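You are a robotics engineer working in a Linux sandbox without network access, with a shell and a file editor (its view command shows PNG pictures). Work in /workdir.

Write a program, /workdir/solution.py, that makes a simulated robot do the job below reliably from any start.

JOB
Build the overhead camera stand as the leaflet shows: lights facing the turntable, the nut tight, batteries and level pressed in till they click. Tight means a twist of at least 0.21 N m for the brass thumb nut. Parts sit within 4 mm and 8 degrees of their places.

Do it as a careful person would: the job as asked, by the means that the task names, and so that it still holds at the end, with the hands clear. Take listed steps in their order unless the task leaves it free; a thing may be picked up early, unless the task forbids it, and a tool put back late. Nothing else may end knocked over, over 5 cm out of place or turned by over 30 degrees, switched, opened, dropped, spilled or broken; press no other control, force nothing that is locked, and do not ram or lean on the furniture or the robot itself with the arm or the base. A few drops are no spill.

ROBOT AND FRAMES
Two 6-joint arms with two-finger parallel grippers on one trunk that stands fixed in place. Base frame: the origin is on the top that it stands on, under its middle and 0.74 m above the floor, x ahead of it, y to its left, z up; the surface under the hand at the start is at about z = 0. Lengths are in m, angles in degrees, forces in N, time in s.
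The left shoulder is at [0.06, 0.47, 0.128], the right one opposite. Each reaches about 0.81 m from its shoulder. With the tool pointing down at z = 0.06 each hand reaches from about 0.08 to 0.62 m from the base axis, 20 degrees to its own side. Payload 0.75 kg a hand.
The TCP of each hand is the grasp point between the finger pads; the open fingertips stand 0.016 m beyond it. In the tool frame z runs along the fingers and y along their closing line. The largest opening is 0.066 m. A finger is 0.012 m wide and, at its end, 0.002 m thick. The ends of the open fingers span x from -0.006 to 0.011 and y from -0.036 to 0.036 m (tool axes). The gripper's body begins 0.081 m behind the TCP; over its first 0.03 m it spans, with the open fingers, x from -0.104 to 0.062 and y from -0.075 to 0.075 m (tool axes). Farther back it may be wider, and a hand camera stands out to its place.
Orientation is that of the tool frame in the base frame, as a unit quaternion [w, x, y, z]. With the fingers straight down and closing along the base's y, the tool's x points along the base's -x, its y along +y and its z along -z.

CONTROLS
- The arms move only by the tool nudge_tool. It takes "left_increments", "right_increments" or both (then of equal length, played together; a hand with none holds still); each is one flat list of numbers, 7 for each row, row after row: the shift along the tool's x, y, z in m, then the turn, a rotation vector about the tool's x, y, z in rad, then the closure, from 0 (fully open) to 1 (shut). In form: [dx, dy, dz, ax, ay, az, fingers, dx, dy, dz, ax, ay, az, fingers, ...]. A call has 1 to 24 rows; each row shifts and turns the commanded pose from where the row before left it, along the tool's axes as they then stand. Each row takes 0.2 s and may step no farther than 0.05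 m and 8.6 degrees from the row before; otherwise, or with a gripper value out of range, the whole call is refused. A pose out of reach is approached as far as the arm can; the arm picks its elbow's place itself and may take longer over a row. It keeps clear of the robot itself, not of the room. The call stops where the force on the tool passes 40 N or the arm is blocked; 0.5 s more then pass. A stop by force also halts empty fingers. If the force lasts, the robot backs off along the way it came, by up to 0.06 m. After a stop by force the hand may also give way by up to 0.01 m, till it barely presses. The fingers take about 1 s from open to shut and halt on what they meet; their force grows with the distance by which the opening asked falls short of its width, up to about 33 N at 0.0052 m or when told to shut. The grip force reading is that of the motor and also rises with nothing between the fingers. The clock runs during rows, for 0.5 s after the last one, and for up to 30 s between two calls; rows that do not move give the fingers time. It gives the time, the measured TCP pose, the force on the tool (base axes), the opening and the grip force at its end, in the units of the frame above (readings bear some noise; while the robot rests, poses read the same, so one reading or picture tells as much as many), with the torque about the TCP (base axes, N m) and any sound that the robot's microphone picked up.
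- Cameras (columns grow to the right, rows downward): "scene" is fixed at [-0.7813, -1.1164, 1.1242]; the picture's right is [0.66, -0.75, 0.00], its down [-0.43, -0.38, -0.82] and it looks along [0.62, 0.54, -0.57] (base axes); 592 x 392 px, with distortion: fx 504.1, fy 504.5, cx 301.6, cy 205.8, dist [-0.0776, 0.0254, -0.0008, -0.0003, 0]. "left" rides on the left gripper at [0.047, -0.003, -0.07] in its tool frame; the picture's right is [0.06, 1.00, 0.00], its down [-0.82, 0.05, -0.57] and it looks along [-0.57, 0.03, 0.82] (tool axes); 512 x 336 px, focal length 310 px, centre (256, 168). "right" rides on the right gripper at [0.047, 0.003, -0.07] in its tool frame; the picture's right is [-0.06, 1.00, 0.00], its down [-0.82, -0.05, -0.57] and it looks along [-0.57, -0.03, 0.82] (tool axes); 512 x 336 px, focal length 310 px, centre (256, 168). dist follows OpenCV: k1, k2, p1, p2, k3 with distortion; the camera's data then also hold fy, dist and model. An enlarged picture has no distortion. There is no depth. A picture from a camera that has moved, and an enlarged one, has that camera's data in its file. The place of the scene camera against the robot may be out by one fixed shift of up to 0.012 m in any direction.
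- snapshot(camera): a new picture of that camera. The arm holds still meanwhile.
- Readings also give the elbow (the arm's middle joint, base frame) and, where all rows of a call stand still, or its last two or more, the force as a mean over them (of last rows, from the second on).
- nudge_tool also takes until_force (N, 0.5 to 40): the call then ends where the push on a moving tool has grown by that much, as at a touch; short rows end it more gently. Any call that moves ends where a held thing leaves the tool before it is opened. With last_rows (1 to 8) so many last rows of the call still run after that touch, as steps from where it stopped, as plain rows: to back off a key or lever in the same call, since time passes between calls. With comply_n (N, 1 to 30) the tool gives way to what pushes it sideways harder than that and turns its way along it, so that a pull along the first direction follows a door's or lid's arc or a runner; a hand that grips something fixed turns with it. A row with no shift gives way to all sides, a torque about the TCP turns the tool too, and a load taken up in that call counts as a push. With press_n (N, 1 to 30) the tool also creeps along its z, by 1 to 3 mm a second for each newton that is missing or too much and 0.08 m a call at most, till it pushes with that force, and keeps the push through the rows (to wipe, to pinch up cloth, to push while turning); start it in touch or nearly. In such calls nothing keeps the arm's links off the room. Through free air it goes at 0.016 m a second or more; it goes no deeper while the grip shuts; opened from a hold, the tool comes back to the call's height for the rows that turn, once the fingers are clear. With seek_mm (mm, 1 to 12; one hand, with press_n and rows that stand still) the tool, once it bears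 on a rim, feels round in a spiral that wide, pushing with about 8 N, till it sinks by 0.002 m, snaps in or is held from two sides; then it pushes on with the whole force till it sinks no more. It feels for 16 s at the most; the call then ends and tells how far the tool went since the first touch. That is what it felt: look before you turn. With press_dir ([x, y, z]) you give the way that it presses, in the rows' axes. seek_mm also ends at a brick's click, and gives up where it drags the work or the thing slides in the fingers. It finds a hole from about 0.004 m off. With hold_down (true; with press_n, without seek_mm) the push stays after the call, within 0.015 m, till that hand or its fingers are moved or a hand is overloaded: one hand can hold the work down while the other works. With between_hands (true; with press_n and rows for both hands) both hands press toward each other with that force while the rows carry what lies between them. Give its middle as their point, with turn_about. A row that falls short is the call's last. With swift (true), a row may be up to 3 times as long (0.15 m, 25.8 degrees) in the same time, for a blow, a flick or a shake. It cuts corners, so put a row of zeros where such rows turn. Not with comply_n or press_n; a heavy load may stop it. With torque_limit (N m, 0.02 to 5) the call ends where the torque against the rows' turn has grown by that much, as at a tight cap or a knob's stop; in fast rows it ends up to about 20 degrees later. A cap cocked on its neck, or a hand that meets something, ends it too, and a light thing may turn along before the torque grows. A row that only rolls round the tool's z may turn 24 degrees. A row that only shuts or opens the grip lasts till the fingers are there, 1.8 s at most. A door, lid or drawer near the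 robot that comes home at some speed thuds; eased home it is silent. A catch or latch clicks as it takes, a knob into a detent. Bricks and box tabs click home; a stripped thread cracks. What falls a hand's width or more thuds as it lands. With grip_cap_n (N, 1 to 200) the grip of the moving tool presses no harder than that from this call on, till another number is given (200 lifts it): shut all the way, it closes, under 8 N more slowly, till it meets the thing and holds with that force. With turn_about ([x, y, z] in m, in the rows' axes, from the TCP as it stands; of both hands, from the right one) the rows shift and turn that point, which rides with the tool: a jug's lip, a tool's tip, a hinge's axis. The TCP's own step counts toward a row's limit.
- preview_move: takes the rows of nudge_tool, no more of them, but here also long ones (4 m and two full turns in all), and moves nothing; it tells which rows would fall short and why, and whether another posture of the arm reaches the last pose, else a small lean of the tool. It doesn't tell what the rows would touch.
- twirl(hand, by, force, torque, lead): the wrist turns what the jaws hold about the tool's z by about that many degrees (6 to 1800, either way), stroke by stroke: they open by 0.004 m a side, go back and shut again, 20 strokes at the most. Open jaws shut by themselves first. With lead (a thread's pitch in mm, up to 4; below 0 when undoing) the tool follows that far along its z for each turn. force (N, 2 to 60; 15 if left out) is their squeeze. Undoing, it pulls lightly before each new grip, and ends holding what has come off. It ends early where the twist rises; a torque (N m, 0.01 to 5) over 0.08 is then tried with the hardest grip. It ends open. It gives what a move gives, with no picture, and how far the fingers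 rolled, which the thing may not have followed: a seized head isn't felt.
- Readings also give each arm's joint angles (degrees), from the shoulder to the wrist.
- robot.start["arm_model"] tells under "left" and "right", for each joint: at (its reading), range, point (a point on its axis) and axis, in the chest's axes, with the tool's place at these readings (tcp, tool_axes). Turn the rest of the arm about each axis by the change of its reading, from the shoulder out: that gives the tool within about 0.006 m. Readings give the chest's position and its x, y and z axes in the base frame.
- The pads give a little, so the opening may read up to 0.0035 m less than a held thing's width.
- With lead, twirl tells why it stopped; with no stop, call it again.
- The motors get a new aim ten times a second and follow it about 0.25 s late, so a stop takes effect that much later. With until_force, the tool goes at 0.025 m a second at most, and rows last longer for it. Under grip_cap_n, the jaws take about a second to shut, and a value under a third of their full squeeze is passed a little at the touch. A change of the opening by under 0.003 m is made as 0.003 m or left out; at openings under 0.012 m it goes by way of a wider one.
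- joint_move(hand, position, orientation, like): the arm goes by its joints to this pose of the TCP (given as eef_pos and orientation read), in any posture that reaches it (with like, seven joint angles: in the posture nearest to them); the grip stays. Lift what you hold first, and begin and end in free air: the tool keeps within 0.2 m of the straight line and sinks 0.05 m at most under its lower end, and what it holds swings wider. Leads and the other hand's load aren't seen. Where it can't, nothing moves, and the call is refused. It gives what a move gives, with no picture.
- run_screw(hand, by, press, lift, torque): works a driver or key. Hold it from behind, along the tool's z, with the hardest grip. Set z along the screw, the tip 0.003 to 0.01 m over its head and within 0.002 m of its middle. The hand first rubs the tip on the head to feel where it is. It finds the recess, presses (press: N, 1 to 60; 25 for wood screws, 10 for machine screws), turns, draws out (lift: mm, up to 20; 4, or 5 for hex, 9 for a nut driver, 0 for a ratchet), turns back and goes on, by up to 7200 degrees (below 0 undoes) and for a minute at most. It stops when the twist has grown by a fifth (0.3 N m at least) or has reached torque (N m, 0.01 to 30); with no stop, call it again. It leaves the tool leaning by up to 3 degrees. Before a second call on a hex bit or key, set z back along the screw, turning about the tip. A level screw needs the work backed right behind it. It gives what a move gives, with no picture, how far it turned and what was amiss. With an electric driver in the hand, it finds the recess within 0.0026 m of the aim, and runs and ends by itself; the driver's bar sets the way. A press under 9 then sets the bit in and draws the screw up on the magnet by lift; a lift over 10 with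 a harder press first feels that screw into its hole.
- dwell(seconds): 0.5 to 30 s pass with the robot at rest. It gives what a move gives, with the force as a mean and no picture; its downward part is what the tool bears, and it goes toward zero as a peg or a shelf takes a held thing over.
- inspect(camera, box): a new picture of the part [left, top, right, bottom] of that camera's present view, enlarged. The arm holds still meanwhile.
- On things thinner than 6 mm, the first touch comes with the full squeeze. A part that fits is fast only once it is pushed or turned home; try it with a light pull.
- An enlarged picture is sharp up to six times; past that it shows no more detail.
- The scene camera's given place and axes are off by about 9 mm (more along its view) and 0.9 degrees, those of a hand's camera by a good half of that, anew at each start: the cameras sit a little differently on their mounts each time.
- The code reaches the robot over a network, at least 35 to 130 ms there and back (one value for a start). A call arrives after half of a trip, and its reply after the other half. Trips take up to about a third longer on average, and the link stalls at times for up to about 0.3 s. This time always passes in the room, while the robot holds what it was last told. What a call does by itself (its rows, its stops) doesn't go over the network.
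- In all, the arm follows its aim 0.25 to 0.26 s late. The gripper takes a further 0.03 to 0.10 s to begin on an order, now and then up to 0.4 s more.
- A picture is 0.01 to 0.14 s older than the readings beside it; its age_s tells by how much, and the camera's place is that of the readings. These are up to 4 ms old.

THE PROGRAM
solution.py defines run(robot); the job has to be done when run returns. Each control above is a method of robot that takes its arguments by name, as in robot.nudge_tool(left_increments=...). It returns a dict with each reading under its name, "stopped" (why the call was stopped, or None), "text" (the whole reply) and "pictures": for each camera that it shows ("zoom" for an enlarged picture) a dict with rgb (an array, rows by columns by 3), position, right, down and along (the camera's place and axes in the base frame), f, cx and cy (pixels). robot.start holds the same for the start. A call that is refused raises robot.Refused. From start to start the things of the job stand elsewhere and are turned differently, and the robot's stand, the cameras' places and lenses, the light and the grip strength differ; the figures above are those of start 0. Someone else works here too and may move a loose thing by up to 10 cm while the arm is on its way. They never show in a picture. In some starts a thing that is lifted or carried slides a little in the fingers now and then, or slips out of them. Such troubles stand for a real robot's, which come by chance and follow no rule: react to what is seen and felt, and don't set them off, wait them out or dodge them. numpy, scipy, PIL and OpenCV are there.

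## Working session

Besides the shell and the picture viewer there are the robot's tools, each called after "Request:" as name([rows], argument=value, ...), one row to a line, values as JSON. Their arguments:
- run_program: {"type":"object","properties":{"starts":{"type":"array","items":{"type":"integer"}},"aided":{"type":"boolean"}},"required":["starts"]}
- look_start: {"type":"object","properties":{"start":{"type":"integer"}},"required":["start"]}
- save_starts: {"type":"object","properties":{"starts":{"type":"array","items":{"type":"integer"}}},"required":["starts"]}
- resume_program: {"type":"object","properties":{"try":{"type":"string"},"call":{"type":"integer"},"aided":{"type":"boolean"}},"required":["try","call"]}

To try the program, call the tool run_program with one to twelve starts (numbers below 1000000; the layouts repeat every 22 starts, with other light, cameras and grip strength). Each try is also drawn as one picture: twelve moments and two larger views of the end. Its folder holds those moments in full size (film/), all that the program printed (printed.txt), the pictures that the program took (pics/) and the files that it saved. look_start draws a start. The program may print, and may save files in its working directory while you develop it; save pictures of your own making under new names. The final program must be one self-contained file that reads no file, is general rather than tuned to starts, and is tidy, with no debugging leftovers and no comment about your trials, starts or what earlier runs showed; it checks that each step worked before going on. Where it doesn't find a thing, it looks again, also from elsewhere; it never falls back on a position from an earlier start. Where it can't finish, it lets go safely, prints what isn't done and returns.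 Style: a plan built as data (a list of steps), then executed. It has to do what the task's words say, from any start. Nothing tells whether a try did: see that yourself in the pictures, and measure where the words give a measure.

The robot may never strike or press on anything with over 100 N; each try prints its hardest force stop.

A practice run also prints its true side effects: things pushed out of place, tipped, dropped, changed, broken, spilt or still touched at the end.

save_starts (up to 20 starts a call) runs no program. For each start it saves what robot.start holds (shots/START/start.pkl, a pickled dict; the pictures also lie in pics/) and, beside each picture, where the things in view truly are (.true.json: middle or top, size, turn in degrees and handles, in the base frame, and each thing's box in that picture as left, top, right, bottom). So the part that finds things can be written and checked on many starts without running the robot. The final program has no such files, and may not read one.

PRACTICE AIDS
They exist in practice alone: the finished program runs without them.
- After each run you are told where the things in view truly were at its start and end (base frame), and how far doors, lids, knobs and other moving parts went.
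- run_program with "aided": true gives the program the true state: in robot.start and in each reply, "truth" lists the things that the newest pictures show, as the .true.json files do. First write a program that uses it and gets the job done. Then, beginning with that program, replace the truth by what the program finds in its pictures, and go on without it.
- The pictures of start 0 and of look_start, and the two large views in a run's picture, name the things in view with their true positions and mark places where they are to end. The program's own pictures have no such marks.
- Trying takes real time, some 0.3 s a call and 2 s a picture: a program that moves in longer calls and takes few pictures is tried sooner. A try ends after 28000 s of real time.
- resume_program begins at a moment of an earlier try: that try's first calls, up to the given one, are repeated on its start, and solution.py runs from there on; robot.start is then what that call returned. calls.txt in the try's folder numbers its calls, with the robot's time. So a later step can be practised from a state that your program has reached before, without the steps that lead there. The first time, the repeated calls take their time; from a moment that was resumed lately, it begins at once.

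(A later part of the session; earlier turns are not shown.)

Request:
run_program(starts=[88,89,90,91,92,93,94,96,98,99], aided=true)

```text
start 88: the program ran to its end; ended at 2319 s after 1183 calls; force stops 0; side effects: none; picture: runs/033_start88/film.png
truly, at the start (base frame, m): stand base middle [0.309, -0.063, 0.031], turned -88.0 degrees; turntable middle [0.075, -0.29, 0.014], turned 117.0 degrees; camera column middle [0.255, 0.37, 0.1], turned -93.0 degrees; camera arm middle [0.37, 0.149, 0.009], turned 93.0 degrees; small camera middle [0.487, -0.317, 0.025], turned 124.0 degrees; light post middle [0.2, 0.373, 0.046], turned -93.0 degrees; panel light middle [0.41, 0.427, 0.025], turned -120.0 degrees; daylight diffuser middle [0.278, -0.425, 0.038], turned -66.0 degrees; light post middle [0.31, 0.367, 0.046], turned -93.0 degrees; panel light middle [0.317, 0.243, 0.025], turned -170.0 degrees; daylight diffuser middle [0.318, -0.407, 0.038], turned -66.0 degrees; white bounce card middle [0.358, -0.389, 0.049], turned -66.0 degrees; brass thumb nut middle [0.461, 0.026, 0.008], turned 109.0 degrees; light battery middle [0.298, 0.429, 0.007], turned 47.0 degrees; light battery middle [0.041, 0.144, 0.007], turned 117.0 degrees; card block middle [0.338, -0.398, 0.014], turned -66.0 degrees
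truly, at the end (base frame, m): stand base middle [0.309, -0.063, 0.031], turned -88.0 degrees; turntable middle [0.282, -0.065, 0.025], turned -140.0 degrees; camera column middle [0.385, -0.06, 0.105], turned -88.0 degrees; camera arm middle [0.328, -0.063, 0.167], turned -88.0 degrees; small camera middle [0.28, -0.065, 0.156], turned 92.0 degrees; panel light middle [0.276, 0.071, 0.1], turned 2.0 degrees; daylight diffuser middle [0.287, -0.18, 0.115], turned -178.0 degrees; light post middle [0.287, -0.19, 0.051], turned -88.0 degrees; panel light middle [0.287, -0.2, 0.1], turned -178.0 degrees; daylight diffuser middle [0.277, 0.051, 0.115], turned -178.0 degrees; white bounce card middle [0.359, 0.01, 0.054], turned -53.0 degrees; black bounce card middle [0.367, -0.135, 0.053], turned 57.0 degrees; brass thumb nut middle [0.382, -0.06, 0.2], turned 119.0 degrees; bubble level middle [0.331, -0.062, 0.18], turned -77.0 degrees; light battery middle [0.275, 0.089, 0.113], turned -177.0 degrees; light battery middle [0.288, -0.218, 0.113], turned -177.0 degrees
Trouble: no free way for the left arm
Trouble: no free way for the left arm
Trouble: no free way for the left arm
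Trouble: the right arm can't reach there
Trouble: the right arm can't reach there
Trouble: the right arm can't reach there
Trouble: the right arm can't reach there
Trouble: the right arm can't reach there
Trouble: the right arm can't reach there
Trouble: the right arm can't reach there
Trouble: the right arm can't reach there
Trouble: the right arm can't reach there
Trouble: the right arm can't reach there
Trouble: the right arm can't reach there
Trouble: the right arm can't reach there
Trouble: the right arm can't reach there
FAILURE too many troubles, the last: the right arm can't reach there
Trouble: the right arm can't reach there
Trouble: the small camera is not where it was
The camera stand is built.

start 89: the program ran to its end; ended at 2561 s after 1429 calls; force stops 1, the hardest at 40 N; side effects: none; picture: runs/033_start89/film.png
truly, at the start (base frame, m): stand base middle [0.249, -0.118, 0.031], turned -158.0 degrees; turntable middle [0.401, -0.369, 0.014], turned 47.0 degrees; camera column middle [0.352, 0.288, 0.1], turned -88.0 degrees; camera arm middle [0.131, 0.128, 0.009], turned 157.0 degrees; small camera middle [0.474, -0.198, 0.025], turned -92.0 degrees; light post middle [0.297, 0.287, 0.046], turned -88.0 degrees; panel light middle [0.183, 0.306, 0.025], turned -79.0 degrees; daylight diffuser middle [0.291, -0.54, 0.038], turned -87.0 degrees; panel light middle [0.385, 0.157, 0.025], turned -109.0 degrees; daylight diffuser middle [0.335, -0.537, 0.038], turned -87.0 degrees; white bounce card middle [0.379, -0.535, 0.049], turned -87.0 degrees; black bounce card middle [0.423, -0.533, 0.049], turned -87.0 degrees; brass thumb nut middle [0.464, -0.106, 0.008], turned 79.0 degrees; bubble level middle [0.295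, -0.38, 0.008], turned -109.0 degrees; light battery middle [0.254, 0.189, 0.007], turned 164.0 degrees; light battery middle [0.284, 0.418, 0.007], turned -77.0 degrees
truly, at the end (base frame, m): stand base middle [0.249, -0.118, 0.031], turned -158.0 degrees; turntable middle [0.239, -0.093, 0.025], turned 76.0 degrees; camera column middle [0.277, -0.188, 0.105], turned -68.0 degrees; camera arm middle [0.256, -0.134, 0.179], turned -159.0 degrees; small camera middle [0.238, -0.09, 0.185], turned -159.0 degrees; light post middle [0.122, -0.139, 0.051], turned -158.0 degrees; panel light middle [0.364, -0.042, 0.1], turned -68.0 degrees; daylight diffuser middle [0.132, -0.136, 0.115], turned -68.0 degrees; panel light middle [0.113, -0.142, 0.1], turned 112.0 degrees; daylight diffuser middle [0.346, -0.05, 0.115], turned -68.0 degrees; white bounce card middle [0.332, -0.138, 0.053], turned 57.0 degrees; black bounce card middle [0.202, -0.193, 0.054], turned -13.0 degrees; brass thumb nut middle [0.276, -0.187, 0.192], turned -3.0 degrees; bubble level middle [0.258, -0.141, 0.191], turned 144.0 degrees; light battery middle [0.096, -0.149, 0.113], turned -68.0 degrees; light battery middle [0.382, -0.035, 0.113], turned 112.0 degrees
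Trouble: the left arm was stopped (stopped in row 5 (left hand): the held thing left the tool; the commanded pose is now the measured one)
The camera stand is built.

start 90: the program ran to its end; ended at 2409 s after 1366 calls; force stops 0; side effects: none; picture: runs/033_start90/film.png
truly, at the start (base frame, m): stand base middle [0.272, -0.015, 0.031], turned -92.0 degrees; turntable middle [0.276, -0.27, 0.014], turned 178.0 degrees; camera column middle [0.361, 0.435, 0.1], turned -95.0 degrees; camera arm middle [0.298, 0.195, 0.009], turned -90.0 degrees; small camera middle [0.422, -0.426, 0.025], turned 78.0 degrees; light post middle [0.306, 0.44, 0.046], turned -95.0 degrees; panel light middle [0.29, 0.322, 0.025], turned 179.0 degrees; daylight diffuser middle [0.224, -0.391, 0.038], turned -87.0 degrees; light post middle [0.416, 0.43, 0.046], turned -95.0 degrees; panel light middle [0.147, 0.246, 0.025], turned -56.0 degrees; daylight diffuser middle [0.268, -0.388, 0.038], turned -87.0 degrees; white bounce card middle [0.312, -0.386, 0.049], turned -87.0 degrees; black bounce card middle [0.356, -0.384, 0.049], turned -87.0 degrees; brass thumb nut middle [0.266, -0.497, 0.008], turned -137.0 degrees; bubble level middle [0.37, -0.255, 0.008], turned -17.0 degrees; light battery middle [0.39, 0.307, 0.007], turned 79.0 degrees
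truly, at the end (base frame, m): stand base middle [0.272, -0.015, 0.031], turned -92.0 degrees; turntable middle [0.245, -0.015, 0.025], turned -37.0 degrees; camera column middle [0.348, -0.018, 0.105], turned 88.0 degrees; camera arm middle [0.29, -0.017, 0.179], turned -93.0 degrees; small camera middle [0.241, -0.015, 0.185], turned -93.0 degrees; light post middle [0.248, 0.111, 0.051], turned 178.0 degrees; panel light middle [0.248, 0.121, 0.1], turned -2.0 degrees; light post middle [0.241, -0.141, 0.051], turned -2.0 degrees; panel light middle [0.24, -0.15, 0.1], turned 178.0 degrees; daylight diffuser middle [0.249, 0.101, 0.115], turned 178.0 degrees; white bounce card middle [0.323, 0.054, 0.053], turned 123.0 degrees; black bounce card middle [0.325, -0.091, 0.053], turned -127.0 degrees; brass thumb nut middle [0.346, -0.019, 0.192], turned 127.0 degrees; bubble level middle [0.296, -0.017, 0.191], turned -176.0 degrees; light battery middle [0.249, 0.139, 0.113], turned -1.0 degrees; light battery middle [0.239, -0.168, 0.113], turned -1.0 degrees
Trouble: the panel light is not where it was
The camera stand is built.

start 91: the program ran to its end; ended at 2538 s after 1490 calls; force stops 1, the hardest at 41 N; side effects: none; picture: runs/033_start91/film.png
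truly, at the start (base frame, m): stand base middle [0.258, -0.057, 0.031], turned 19.0 degrees; turntable middle [0.179, -0.339, 0.014], turned -14.0 degrees; camera column middle [0.278, 0.339, 0.1], turned -95.0 degrees; camera arm middle [0.338, 0.17, 0.009], turned -86.0 degrees; small camera middle [0.311, -0.509, 0.025], turned 61.0 degrees; light post middle [0.223, 0.344, 0.046], turned -95.0 degrees; panel light middle [0.354, 0.427, 0.025], turned -85.0 degrees; daylight diffuser middle [0.308, -0.404, 0.038], turned -92.0 degrees; light post middle [0.332, 0.334, 0.046], turned -95.0 degrees; panel light middle [0.573, 0.234, 0.025], turned 0.0 degrees; daylight diffuser middle [0.352, -0.406, 0.038], turned -92.0 degrees; white bounce card middle [0.396, -0.407, 0.049], turned -92.0 degrees; black bounce card middle [0.439, -0.409, 0.049], turned -92.0 degrees; brass thumb nut middle [0.349, -0.288, 0.008], turned 166.0 degrees; bubble level middle [0.533, -0.307, 0.008], turned 126.0 degrees; light battery middle [0.473, 0.142, 0.007], turned -178.0 degrees
truly, at the end (base frame, m): stand base middle [0.258, -0.057, 0.031], turned 19.0 degrees; turntable middle [0.266, -0.083, 0.025], turned -80.0 degrees; camera column middle [0.233, 0.015, 0.105], turned -161.0 degrees; camera arm middle [0.251, -0.04, 0.179], turned 18.0 degrees; small camera middle [0.265, -0.086, 0.185], turned -163.0 degrees; light post middle [0.386, -0.042, 0.051], turned 109.0 degrees; panel light middle [0.395, -0.039, 0.1], turned -71.0 degrees; daylight diffuser middle [0.376, -0.045, 0.115], turned 109.0 degrees; light post middle [0.148, -0.124, 0.051], turned 19.0 degrees; panel light middle [0.139, -0.127, 0.1], turned 109.0 degrees; daylight diffuser middle [0.157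, -0.12, 0.115], turned 109.0 degrees; white bounce card middle [0.173, -0.031, 0.054], turned -126.0 degrees; black bounce card middle [0.309, 0.02, 0.053], turned 164.0 degrees; brass thumb nut middle [0.233, 0.014, 0.192], turned -35.0 degrees; bubble level middle [0.249, -0.034, 0.191], turned 135.0 degrees; light battery middle [0.121, -0.133, 0.113], turned -71.0 degrees
The camera stand is built.

start 92: the program ran to its end; ended at 2485 s after 1375 calls; force stops 0; side effects: none; picture: runs/033_start92/film.png
truly, at the start (base frame, m): stand base middle [0.318, 0.18, 0.031], turned -90.0 degrees; turntable middle [0.196, -0.046, 0.014], turned -177.0 degrees; camera column middle [0.225, 0.619, 0.1], turned -91.0 degrees; camera arm middle [0.306, 0.412, 0.009], turned -99.0 degrees; small camera middle [0.477, 0.078, 0.025], turned -170.0 degrees; light post middle [0.17, 0.62, 0.046], turned -91.0 degrees; panel light middle [0.403, 0.601, 0.025], turned -22.0 degrees; daylight diffuser middle [0.265, -0.231, 0.038], turned -79.0 degrees; light post middle [0.28, 0.618, 0.046], turned -91.0 degrees; panel light middle [0.417, 0.505, 0.025], turned 166.0 degrees; daylight diffuser middle [0.309, -0.223, 0.038], turned -79.0 degrees; white bounce card middle [0.352, -0.214, 0.049], turned -79.0 degrees; black bounce card middle [0.395, -0.206, 0.049], turned -79.0 degrees; brass thumb nut middle [0.537, -0.078, 0.008], turned -84.0 degrees; bubble level middle [0.5, -0.199, 0.008], turned -41.0 degrees; light battery middle [0.211, 0.514, 0.007], turned -177.0 degrees
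truly, at the end (base frame, m): stand base middle [0.317, 0.18, 0.031], turned -90.0 degrees; turntable middle [0.29, 0.18, 0.025], turned -3.0 degrees; camera column middle [0.394, 0.18, 0.105], turned 180.0 degrees; camera arm middle [0.336, 0.181, 0.179], turned -91.0 degrees; small camera middle [0.287, 0.182, 0.185], turned 88.0 degrees; light post middle [0.29, 0.306, 0.051], turned 0.0 degrees; panel light middle [0.29, 0.315, 0.1], turned 0.0 degrees; daylight diffuser middle [0.29, 0.064, 0.115], turned 0.0 degrees; light post middle [0.29, 0.054, 0.051], turned 90.0 degrees; panel light middle [0.29, 0.045, 0.1], turned 180.0 degrees; daylight diffuser middle [0.29, 0.296, 0.115], turned 0.0 degrees; white bounce card middle [0.367, 0.25, 0.053], turned -55.0 degrees; black bounce card middle [0.373, 0.106, 0.053], turned -125.0 degrees; brass thumb nut middle [0.392, 0.18, 0.192], turned 160.0 degrees; bubble level middle [0.342, 0.181, 0.191], turned -110.0 degrees; light battery middle [0.29, 0.334, 0.113], turned 180.0 degrees
Trouble: no free way for the left arm
Trouble: no free way for the left arm
Trouble: no free way for the left arm
The camera stand is built.

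start 93: the program ran to its end; ended at 2310 s after 1323 calls; force stops 0; side effects: none; picture: runs/033_start93/film.png
truly, at the start (base frame, m): stand base middle [0.333, 0.038, 0.031], turned 87.0 degrees; turntable middle [0.216, -0.233, 0.014], turned -100.0 degrees; camera column middle [0.397, 0.474, 0.1], turned -79.0 degrees; camera arm middle [-0.01, 0.159, 0.009], turned 154.0 degrees; small camera middle [0.102, -0.213, 0.025], turned -70.0 degrees; light post middle [0.343, 0.464, 0.046], turned -79.0 degrees; panel light middle [0.156, -0.038, 0.025], turned -127.0 degrees; daylight diffuser middle [0.255, -0.364, 0.038], turned -102.0 degrees; light post middle [0.451, 0.485, 0.046], turned -79.0 degrees; panel light middle [0.473, 0.373, 0.025], turned -130.0 degrees; daylight diffuser middle [0.298, -0.373, 0.038], turned -102.0 degrees; white bounce card middle [0.341, -0.382, 0.049], turned -102.0 degrees; black bounce card middle [0.384, -0.391, 0.049], turned -102.0 degrees; brass thumb nut middle [0.376, -0.204, 0.008], turned 90.0 degrees; bubble level middle [0.503, -0.254, 0.008], turned -133.0 degrees; light battery middle [0.125, 0.074, 0.007], turned -41.0 degrees
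truly, at the end (base frame, m): stand base middle [0.333, 0.038, 0.031], turned 87.0 degrees; turntable middle [0.361, 0.037, 0.025], turned 87.0 degrees; camera column middle [0.257, 0.043, 0.105], turned 177.0 degrees; camera arm middle [0.315, 0.04, 0.179], turned 86.0 degrees; small camera middle [0.363, 0.036, 0.185], turned 85.0 degrees; light post middle [0.354, -0.089, 0.051], turned 87.0 degrees; panel light middle [0.353, -0.099, 0.1], turned 177.0 degrees; daylight diffuser middle [0.368, 0.152, 0.115], turned 177.0 degrees; light post middle [0.368, 0.162, 0.051], turned -93.0 degrees; panel light middle [0.369, 0.172, 0.1], turned -3.0 degrees; daylight diffuser middle [0.354, -0.079, 0.115], turned -3.0 degrees; white bounce card middle [0.278, -0.031, 0.054], turned 122.0 degrees; black bounce card middle [0.288, 0.111, 0.053], turned 52.0 degrees; brass thumb nut middle [0.259, 0.044, 0.192], turned 5.0 degrees; bubble level middle [0.308, 0.041, 0.191], turned 157.0 degrees; light battery middle [0.352, -0.117, 0.113], turned 177.0 degrees
Trouble: no free way for the left arm
The camera stand is built.

start 94: the program ran to its end; ended at 2596 s after 1518 calls; force stops 0; side effects: none; picture: runs/033_start94/film.png
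truly, at the start (base frame, m): stand base middle [0.312, -0.019, 0.031], turned -90.0 degrees; turntable middle [0.134, -0.255, 0.014], turned 105.0 degrees; camera column middle [0.261, 0.434, 0.1], turned -101.0 degrees; camera arm middle [0.091, 0.235, 0.009], turned 154.0 degrees; small camera middle [0.469, -0.005, 0.025], turned -158.0 degrees; light post middle [0.207, 0.445, 0.046], turned -101.0 degrees; panel light middle [0.229, 0.255, 0.025], turned -39.0 degrees; daylight diffuser middle [0.304, -0.427, 0.038], turned -78.0 degrees; light post middle [0.315, 0.423, 0.046], turned -101.0 degrees; panel light middle [0.47, 0.321, 0.025], turned -150.0 degrees; daylight diffuser middle [0.347, -0.418, 0.038], turned -78.0 degrees; white bounce card middle [0.39, -0.409, 0.049], turned -78.0 degrees; black bounce card middle [0.433, -0.399, 0.049], turned -78.0 degrees; brass thumb nut middle [0.169, -0.068, 0.008], turned 126.0 degrees; bubble level middle [0.238, -0.248, 0.008], turned -8.0 degrees; light battery middle [0.429, 0.211, 0.007], turned -10.0 degrees
truly, at the end (base frame, m): stand base middle [0.312, -0.019, 0.031], turned -90.0 degrees; turntable middle [0.284, -0.019, 0.025], turned -138.0 degrees; camera column middle [0.388, -0.02, 0.105], turned 90.0 degrees; camera arm middle [0.33, -0.02, 0.179], turned -91.0 degrees; small camera middle [0.281, -0.02, 0.185], turned 89.0 degrees; light post middle [0.284, 0.107, 0.051], turned -180.0 degrees; panel light middle [0.284, -0.154, 0.1], turned -180.0 degrees; daylight diffuser middle [0.285, -0.134, 0.115], turned -180.0 degrees; panel light middle [0.284, 0.117, 0.1], turned 0.0 degrees; daylight diffuser middle [0.284, 0.096, 0.115], turned 0.0 degrees; white bounce card middle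 [0.368, 0.055, 0.053], turned 125.0 degrees; black bounce card middle [0.367, -0.093, 0.053], turned 55.0 degrees; brass thumb nut middle [0.386, -0.021, 0.192], turned -142.0 degrees; bubble level middle [0.337, -0.021, 0.191], turned -48.0 degrees; light battery middle [0.285, -0.173, 0.113], turned -180.0 degrees; light battery middle [0.284, 0.135, 0.113], turned 0.0 degrees
Trouble: the light battery is not where it was
Trouble: the right arm was stopped (out of reach)
The camera stand is built.

start 96: the program ran to its end; ended at 3039 s after 1702 calls; force stops 0; side effects: none; picture: runs/033_start96/film.png
truly, at the start (base frame, m): stand base middle [0.301, 0.082, 0.031], turned -90.0 degrees; turntable middle [0.184, -0.179, 0.014], turned -121.0 degrees; camera column middle [0.325, 0.53, 0.1], turned -80.0 degrees; camera arm middle [0.173, 0.291, 0.009], turned -90.0 degrees; small camera middle [0.451, -0.115, 0.025], turned -108.0 degrees; light post middle [0.271, 0.521, 0.046], turned -80.0 degrees; panel light middle [0.469, 0.254, 0.025], turned 177.0 degrees; daylight diffuser middle [0.333, -0.354, 0.038], turned -69.0 degrees; light post middle [0.379, 0.54, 0.046], turned -80.0 degrees; panel light middle [0.352, 0.392, 0.025], turned 145.0 degrees; daylight diffuser middle [0.374, -0.339, 0.038], turned -69.0 degrees; white bounce card middle [0.415, -0.323, 0.049], turned -69.0 degrees; black bounce card middle [0.456, -0.307, 0.049], turned -69.0 degrees; brass thumb nut middle [0.163, 0.184, 0.008], turned 129.0 degrees; bubble level middle [0.443, 0.016, 0.008], turned -21.0 degrees; light battery middle [0.51, 0.404, 0.007], turned -124.0 degrees
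truly, at the end (base frame, m): stand base middle [0.301, 0.082, 0.031], turned -90.0 degrees; turntable middle [0.274, 0.083, 0.025], turned 59.0 degrees; camera column middle [0.378, 0.083, 0.105], turned -180.0 degrees; camera arm middle [0.319, 0.085, 0.179], turned -91.0 degrees; small camera middle [0.271, 0.086, 0.185], turned -90.0 degrees; panel light middle [0.274, -0.053, 0.1], turned -180.0 degrees; daylight diffuser middle [0.274, -0.033, 0.115], turned 0.0 degrees; light post middle [0.274, 0.208, 0.051], turned -90.0 degrees; panel light middle [0.273, 0.218, 0.1], turned 0.0 degrees; daylight diffuser middle [0.273, 0.198, 0.115], turned 0.0 degrees; white bounce card middle [0.356, 0.157, 0.053], turned 125.0 degrees; black bounce card middle [0.351, 0.013, 0.053], turned -125.0 degrees; brass thumb nut middle [0.376, 0.085, 0.192], turned -53.0 degrees; bubble level middle [0.326, 0.085, 0.191], turned -114.0 degrees; light battery middle [0.273, 0.236, 0.113], turned -180.0 degrees; light battery middle [0.274, -0.072, 0.113], turned 180.0 degrees
Trouble: the bubble level doesn't go in
Trouble: no way to take the bubble level to its place
Trouble: the bubble level doesn't go in
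The camera stand is built.

start 98: the program ran to its end; ended at 2428 s after 1413 calls; force stops 0; side effects: none; picture: runs/033_start98/film.png
truly, at the start (base frame, m): stand base middle [0.351, -0.029, 0.031], turned -94.0 degrees; turntable middle [0.334, -0.282, 0.014], turned -67.0 degrees; camera column middle [0.201, 0.333, 0.1], turned -76.0 degrees; camera arm middle [0.232, 0.198, 0.009], turned 102.0 degrees; small camera middle [0.493, -0.339, 0.025], turned -172.0 degrees; light post middle [0.147, 0.32, 0.046], turned -76.0 degrees; panel light middle [0.404, 0.356, 0.025], turned 41.0 degrees; daylight diffuser middle [0.258, -0.431, 0.038], turned -97.0 degrees; light post middle [0.254, 0.346, 0.046], turned -76.0 degrees; panel light middle [0.408, 0.222, 0.025], turned 125.0 degrees; daylight diffuser middle [0.302, -0.436, 0.038], turned -97.0 degrees; white bounce card middle [0.346, -0.441, 0.049], turned -97.0 degrees; black bounce card middle [0.389, -0.446, 0.049], turned -97.0 degrees; brass thumb nut middle [0.469, -0.243, 0.008], turned 30.0 degrees; bubble level middle [0.05, -0.23, 0.008], turned -94.0 degrees; light battery middle [0.233, 0.494, 0.007], turned -15.0 degrees
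truly, at the end (base frame, m): stand base middle [0.351, -0.029, 0.031], turned -94.0 degrees; turntable middle [0.323, -0.027, 0.025], turned 107.0 degrees; camera column middle [0.427, -0.035, 0.105], turned 176.0 degrees; camera arm middle [0.369, -0.031, 0.179], turned -94.0 degrees; small camera middle [0.321, -0.028, 0.185], turned 86.0 degrees; panel light middle [0.333, 0.108, 0.1], turned -4.0 degrees; daylight diffuser middle [0.331, 0.088, 0.115], turned -4.0 degrees; light post middle [0.333, 0.098, 0.051], turned 86.0 degrees; panel light middle [0.314, -0.162, 0.1], turned 176.0 degrees; daylight diffuser middle [0.314, -0.143, 0.115], turned -4.0 degrees; white bounce card middle [0.412, 0.041, 0.053], turned -59.0 degrees; black bounce card middle [0.402, -0.107, 0.053], turned -129.0 degrees; brass thumb nut middle [0.425, -0.035, 0.192], turned 138.0 degrees; bubble level middle [0.376, -0.032, 0.191], turned 69.0 degrees; light battery middle [0.335, 0.126, 0.113], turned 176.0 degrees; light battery middle [0.312, -0.181, 0.113], turned -4.0 degrees
The camera stand is built.

start 99: the program ran to its end; ended at 2127 s after 1127 calls; force stops 0; side effects: none; picture: runs/033_start99/film.png
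truly, at the start (base frame, m): stand base middle [0.268, 0.03, 0.031], turned -90.0 degrees; turntable middle [0.245, -0.23, 0.014], turned -97.0 degrees; camera column middle [0.291, 0.384, 0.1], turned -84.0 degrees; camera arm middle [0.089, 0.269, 0.009], turned 2.0 degrees; small camera middle [0.418, -0.253, 0.025], turned -176.0 degrees; light post middle [0.236, 0.378, 0.046], turned -84.0 degrees; panel light middle [0.172, 0.293, 0.025], turned -85.0 degrees; daylight diffuser middle [0.272, -0.425, 0.038], turned -59.0 degrees; light post middle [0.346, 0.39, 0.046], turned -84.0 degrees; panel light middle [0.423, 0.267, 0.025], turned 146.0 degrees; daylight diffuser middle [0.31, -0.402, 0.038], turned -59.0 degrees; white bounce card middle [0.348, -0.38, 0.049], turned -59.0 degrees; black bounce card middle [0.385, -0.357, 0.049], turned -59.0 degrees; brass thumb nut middle [0.037, -0.306, 0.008], turned -180.0 degrees; light battery middle [0.277, 0.248, 0.007], turned -76.0 degrees; light battery middle [0.414, 0.048, 0.007], turned 63.0 degrees
truly, at the end (base frame, m): stand base middle [0.268, 0.03, 0.031], turned -90.0 degrees; turntable middle [0.239, 0.03, 0.025], turned 108.0 degrees; camera column middle [0.344, 0.03, 0.105], turned 180.0 degrees; camera arm middle [0.286, 0.03, 0.169], turned -90.0 degrees; small camera middle [0.237, 0.03, 0.161], turned -90.0 degrees; light post middle [0.24, -0.096, 0.051], turned 180.0 degrees; panel light middle [0.24, 0.165, 0.1], turned 0.0 degrees; daylight diffuser middle [0.24, -0.086, 0.115], turned 180.0 degrees; light post middle [0.24, 0.156, 0.051], turned -90.0 degrees; panel light middle [0.24, -0.105, 0.1], turned 180.0 degrees; daylight diffuser middle [0.24, 0.146, 0.115], turned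 0.0 degrees; white bounce card middle [0.316, 0.101, 0.053], turned 125.0 degrees; black bounce card middle [0.32, -0.042, 0.054], turned -125.0 degrees; brass thumb nut middle [0.342, 0.03, 0.199], turned -19.0 degrees; bubble level middle [0.29, 0.03, 0.182], turned -135.0 degrees; light battery middle [0.24, 0.184, 0.113], turned -180.0 degrees
Trouble: the left arm can't reach there
Trouble: the left arm can't reach there
Trouble: the left arm can't reach there
Trouble: the left arm can't reach there
Trouble: the left arm can't reach there
Trouble: the left arm can't reach there
Trouble: the left arm can't reach there
Trouble: the left arm can't reach there
Trouble: the left arm can't reach there
Trouble: the left arm can't reach there
Trouble: the left arm can't reach there
Trouble: the left arm can't reach there
Trouble: the left arm can't reach there
FAILURE too many troubles, the last: the left arm can't reach there
Trouble: the left arm can't reach there
The camera stand is built.
```

```bash
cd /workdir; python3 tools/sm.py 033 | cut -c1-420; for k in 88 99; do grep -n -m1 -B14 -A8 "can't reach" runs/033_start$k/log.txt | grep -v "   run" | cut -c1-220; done
```

```text
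== 88 
 arm: l>table T<no free way for left arm set_down travel> T<no free way for left arm set_down travel> T<no free way for left arm set_down travel> L1 L2 F(z9 0/0 e9,4,-0) re:nut l>table r>seat ok 
 nut: l>seat T<right arm can't reach there settle run_in> T<right arm can't reach there withdraw glide> T<right arm can't reach there withdraw glide> T<right arm can't reach there withdraw glide> T<right arm can't reach there withdraw glide> T<right arm can't reach there withdraw glide> T<right arm can't reach there withdraw glide> T<right arm can't reach there withdraw glide> T<right arm can't reach there withdraw g
 level: r>seat push snap ok T<small camera is not where it was inspect examine> re:camera END real 4173 cpu 484
   TRUE turn 1,0,0/0 wcard 1,0,0/0 bcard 2,3,-0/5 lpost -0,-1,0/2 rpost 1,1,0/2 lligh -4,-1,0/6 rligh 5,1,0/6 ldiff -6,-1,3/6 rdiff 7,1,3/6 lbatt -5,-1,-2/174 colu -0,-1,0/1 arm 1,-2,-14/20 nut -0,-4,8/11 came 1,-2,-32/20 leve -0,-5,-12/20
== 89 
 left light: l>table SLIP T<left arm was stopped held thing left tool travel travel_alone> L1 L2 F(z25 0/0 e-3,-0,-0) l>table r>seat ok 
 left battery: l>table r>seat push STOP40 push snap ok END real 4819 cpu 442
   TRUE turn -0,1,0/0 wcard 3,-3,-0/6 bcard -0,-1,0/0 lpost -2,-0,0/2 rpost 1,-1,0/2 lligh -4,0,0/6 rligh 4,-1,0/6 ldiff -6,1,3/6 rdiff 6,0,3/6 lbatt -6,0,-2/174 rbatt 5,-1,-2/174 colu 0,-2,0/1 arm -0,-3,-2/1 nut 1,-3,-0/1 came -0,-3,-2/1 leve 0,-3,-2/1
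== 90 
 left light: l>seat T<panel light is not where it was bring take> re:light L1 L2 F(z25 0/0 e5,-1,0) re:base l>seat ok END real 4690 cpu 412
   TRUE turn 1,1,0/0 wcard 1,-4,-0/6 bcard 2,3,-0/6 lpost -0,-1,0/2 rpost 2,1,0/2 lligh -4,-1,0/6 rligh 5,0,0/6 ldiff -6,0,3/6 rdiff 7,-0,3/7 lbatt -5,-1,-2/6 colu 0,-1,0/1 arm 1,-2,-2/1 nut 1,-3,-0/1 came 1,-3,-2/1 leve 1,-3,-2/1
== 91 
 right battery: l>air r>seat push STOP41 push snap ok END real 4781 cpu 371
   TRUE turn -1,0,0/0 wcard 0,-0,0/0 bcard 1,4,-0/6 lpost -1,-0,0/2 rpost 1,0,0/2 lligh -4,0,0/6 rligh 4,-0,0/6 ldiff -7,1,3/6 rdiff 6,0,3/6 lbatt -6,0,-2/6 colu -0,-1,0/1 arm -1,-2,-2/1 nut -1,-2,-0/1 came -3,-2,-2/1 leve -1,-3,-2/1
== 92 
 arm: l>table T<no free way for left arm set_down travel> T<no free way for left arm set_down travel> T<no free way for left arm set_down travel> L1 L2 F(z9 0/0 e7,-0,0) l>seat ok END real 4609 cpu 441
   TRUE turn 0,0,0/0 wcard 2,-2,-0/6 bcard 2,4,-0/6 lpost -1,1,0/2 rpost 1,0,0/2 lligh -4,1,0/6 rligh 4,0,0/6 ldiff -7,1,3/6 rdiff 7,0,3/6 lbatt -6,1,-2/174 colu -0,-0,0/1 arm -1,-2,-2/1 nut -0,-2,-0/1 came -2,-2,-2/1 leve -1,-2,-2/1
== 93 
 left post: l>seat T<no free way for left arm take travel> l>seat ok END real 4427 cpu 349
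   TRUE turn 0,-1,0/0 wcard 0,-1,0/2 bcard -1,-4,-0/6 lpost -1,-0,0/2 rpost 1,-1,0/2 lligh -5,0,0/6 rligh 4,-1,0/6 ldiff -7,0,3/6 rdiff 7,-1,3/6 lbatt -5,0,-2/174 colu 1,-1,0/1 arm 1,-2,-2/1 nut 2,-3,-0/1 came -0,-3,-2/1 leve 2,-2,-2/1
== 94 
 right battery: l>table T<light battery is not where it was bring take> re:battery L1 L2 F(z7 90/90 e6,-2,0) l>table r>seat push snap ok 
 nut: r>seat T<right arm was stopped (out of reach) travel travel_alone> ok END real 4817 cpu 411
   TRUE turn -0,-0,0/0 wcard -2,4,-0/6 bcard 2,2,-0/6 lpost -1,-0,0/2 rpost 1,0,0/2 lligh -5,-0,0/6 rligh 4,-1,0/6 ldiff -6,-0,3/7 rdiff 6,0,3/6 rbatt 6,0,-2/174 colu 1,-2,0/1 arm 1,-2,-2/1 nut 2,-4,-0/1 came 1,-4,-2/1 leve 2,-2,-2/1
== 96 
 level: r>seat T<bubble level doesn't go in carry_out put_in> T<no way to take bubble level to its place bring best> L1 L2 F(z8 0/0 e-0,-2,0) r>seat T<bubble level doesn't go in carry_out put_in> L3 L4 F(z13 0/0 e1,-2,-4) r>seat push snap ok END real 6164 cpu 566
   TRUE turn -1,1,0/0 wcard -3,2,-0/6 bcard -3,-2,-0/6 lpost -1,1,0/2 rpost 1,0,0/2 lligh -5,-0,0/6 rligh 4,0,0/6 ldiff -7,-0,3/6 rdiff 6,0,3/6 lbatt -6,-0,-2/174 colu -1,-0,0/1 arm -3,-2,-2/1 nut -3,-2,-0/1 came -4,-2,-2/1 leve -3,-2,-2/1
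== 98 END real 4615 cpu 375
   TRUE turn -0,-1,0/0 wcard -2,3,-0/6 bcard 2,4,-0/6 lpost -0,1,0/2 rpost 1,0,0/2 lligh -4,-0,0/6 rligh 4,-0,0/6 ldiff -6,-1,3/6 rdiff 7,-1,3/6 lbatt -5,1,-2/174 colu 1,-1,0/1 arm 1,-2,-2/1 nut 1,-3,-0/1 came 1,-2,-2/1 leve 1,-2,-2/1
== 99 
 nut: r>seat T<left arm can't reach there settle run_in> T<left arm can't reach there withdraw glide> T<left arm can't reach there withdraw glide> T<left arm can't reach there withdraw glide> T<left arm can't reach there withdraw glide> T<left arm can't reach there withdraw glide> T<left arm can't reach there withdraw glide> T<left arm can't reach there withdraw glide> T<left arm can't reach there withdraw glide> T<l
   TRUE turn -0,-2,0/0 wcard 1,-4,-0/6 bcard -0,-0,0/0 lpost -1,-0,0/2 rpost 1,-1,0/2 lligh -4,-0,0/6 rligh 4,-1,0/6 ldiff -7,-0,3/6 rdiff 7,-1,3/6 lbatt -6,-0,-2/174 colu 0,-2,0/1 arm 0,-2,-12/16 nut 0,-4,6/1 came 0,-4,-26/16 leve 0,-6,-10/16
549-   settle left 6 calls miss [ 0.54 -0.08  0.21] ang 0.11 bias [ 0.06  0.83 -4.94  0.07  1.81  0.22] fric [0.28 1.2  1.31 0.14 0.36 0.3 ]
550-   line_up call 930 off [ 0.   0.8 17.7  0.   0.  -0.1] F [6.5, -11.4, 2.6] gap 26.3
552-   see 98 5.2s column 0.81/900 d[0.3, 0.2, -0.5, -0.1, -0.0, 2.8] nut 0.79/1029 d[-0.3, -0.0, -2.2, -0.3, 0.1, -0.5] base 0.94/836 d[0.1, 0.4, 0.0, -0.0, 0.0, 0.1] arm 0.89/2533 d[0.3, -0.0, -0.2, 0.4, 0.1, -2.8] eye
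553-   look call 936 off [-0.2  0.   7.   0.1  0.4 -3.2] F [4.7, -7.0, 0.7] gap 26.3
554-   enter call 936 off [-0.2  0.   7.   0.1  0.4 -3.2] F [4.7, -7.0, 0.7] gap 26.3
555-   lower call 937 off [-0.1  1.   7.   0.1  0.  -0.1] F [4.4, -5.9, 0.8] gap 26.3
556-   see 99 3.6s column 0.78/921 d[-0.0, 0.1, -0.3, 0.2, -0.0, 0.0] nut 0.85/1179 d[0.0, 0.3, 0.3, -0.1, 0.0, -0.2] base 0.96/635 d[0.4, 0.2, -0.0, 0.0, 0.0, 0.1] arm 0.93/2228 d[0.2, 0.0, -0.1, 0.1, -0.0, 0.5] eyes [[
557-   look call 944 off [ 0.   0.3  7.  -0.1  0.  -0.2] F [5.5, -8.0, 2.4] gap 38.4
558-   release call 944 off [ 0.   0.3  7.  -0.1  0.  -0.2] F [5.5, -8.0, 2.4] gap 38.4
559-   see 100 1.2s column 0.97/99 d[-0.6, -0.2, 0.3, -0.3, 0.1, -0.5] nut 0.95/598 d[-0.1, 0.1, -0.0, 1.0, 0.0, 0.3] base 0.93/814 d[-0.9, 0.8, 0.0, -0.0, -0.0, 0.1] arm 0.90/815 d[-0.1, -0.0, -0.1, -0.2, 0.0, 0.4] eyes
561:  TROUBLE the right arm can't reach there < work carry_out tighten settle run_in line
562-== checkpoint mend_951 call 951 t 1846.3
563-  TROUBLE the right arm can't reach there < work mend withdraw glide line
564-== checkpoint mend_951 call 951 t 1846.3
565-  TROUBLE the right arm can't reach there < work mend withdraw glide line
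566-== checkpoint mend_951 call 951 t 1846.3
567-  TROUBLE the right arm can't reach there < work mend withdraw glide line
568-== checkpoint mend_951 call 951 t 1846.3
569-  TROUBLE the right arm can't reach there < work mend withdraw glide line
536-   settle right 6 calls miss [-0.05  0.3   1.13] ang 0.16 bias [-0.18 -1.19 -0.97  0.31  0.16 -0.37] fric [0.2  0.82 0.62 0.26 0.14 0.39]
537-   line_up call 917 off [-0.3  0.3 18.6 -0.2 -0.  -0.1] F [6.0, 8.2, 2.1] gap 26.2
539-   wiggle call 920 off [-0.4 -0.2  6.8 -0.  -0.   0.3] F [-4.7, -5.8, -4.2] gap 26.2
540-   see 85 5.1s column 0.79/583 d[0.9, -0.7, -0.1, 0.1, -0.2, -2.1] nut 0.89/983 d[-0.1, 0.0, -0.1, -0.2, 0.3, 0.1] base 0.88/1218 d[-0.2, 0.0, -0.0, 0.0, -0.0, 0.1] arm 0.91/3140 d[0.3, -0.7, -0.2, 0.4, 1.0, 2.2] eye
541-   look call 924 off [-0.4  0.6  7.1 -0.2  0.5  2.3] F [-2.9, -4.3, -3.9] gap 26.2
542-   enter call 924 off [-0.4  0.6  7.1 -0.2  0.5  2.3] F [-2.9, -4.3, -3.9] gap 26.2
543-   lower call 925 off [-0.3  0.2  7.   0.2  0.4  0. ] F [6.9, 7.5, 3.2] gap 26.2
544-   see 86 4.6s column 0.82/640 d[-0.2, 0.1, 0.2, -0.1, 0.2, 1.0] nut 0.86/1079 d[-0.0, 0.1, 0.6, -0.0, 0.2, 0.6] base 0.92/1248 d[-0.1, -0.1, 0.0, -0.0, -0.0, -0.1] arm 0.91/3316 d[-0.1, 0.5, 0.2, -0.2, -0.4, -1.3] e
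545-   look call 933 off [-0.   0.1  7.3 -0.   0.2  0.6] F [0.1, 0.3, -1.9] gap 38.4
546-   release call 933 off [-0.   0.1  7.3 -0.   0.2  0.6] F [0.1, 0.3, -1.9] gap 38.4
547-   see 87 1.0s column 0.74/71 d[-0.1, -0.2, 0.0, 0.4, 0.1, -0.1] nut 0.87/612 d[0.0, 0.1, -0.0, -0.2, -0.5, -0.6] base 0.99/107 d[0.0, 0.4, 0.0, 0.0, 0.0, -0.0] arm 0.90/568 d[-0.1, -0.1, 0.1, 0.7, 1.0, 0.6] eyes [[0
549:  TROUBLE the left arm can't reach there < work carry_out tighten settle run_in line
550-== checkpoint mend_939 call 939 t 1758.1
551-  TROUBLE the left arm can't reach there < work mend withdraw glide line
552-== checkpoint mend_939 call 939 t 1758.1
553-  TROUBLE the left arm can't reach there < work mend withdraw glide line
554-== checkpoint mend_939 call 939 t 1758.1
555-  TROUBLE the left arm can't reach there < work mend withdraw glide line
556-== checkpoint mend_939 call 939 t 1758.1
557-  TROUBLE the left arm can't reach there < work mend withdraw glide line
```

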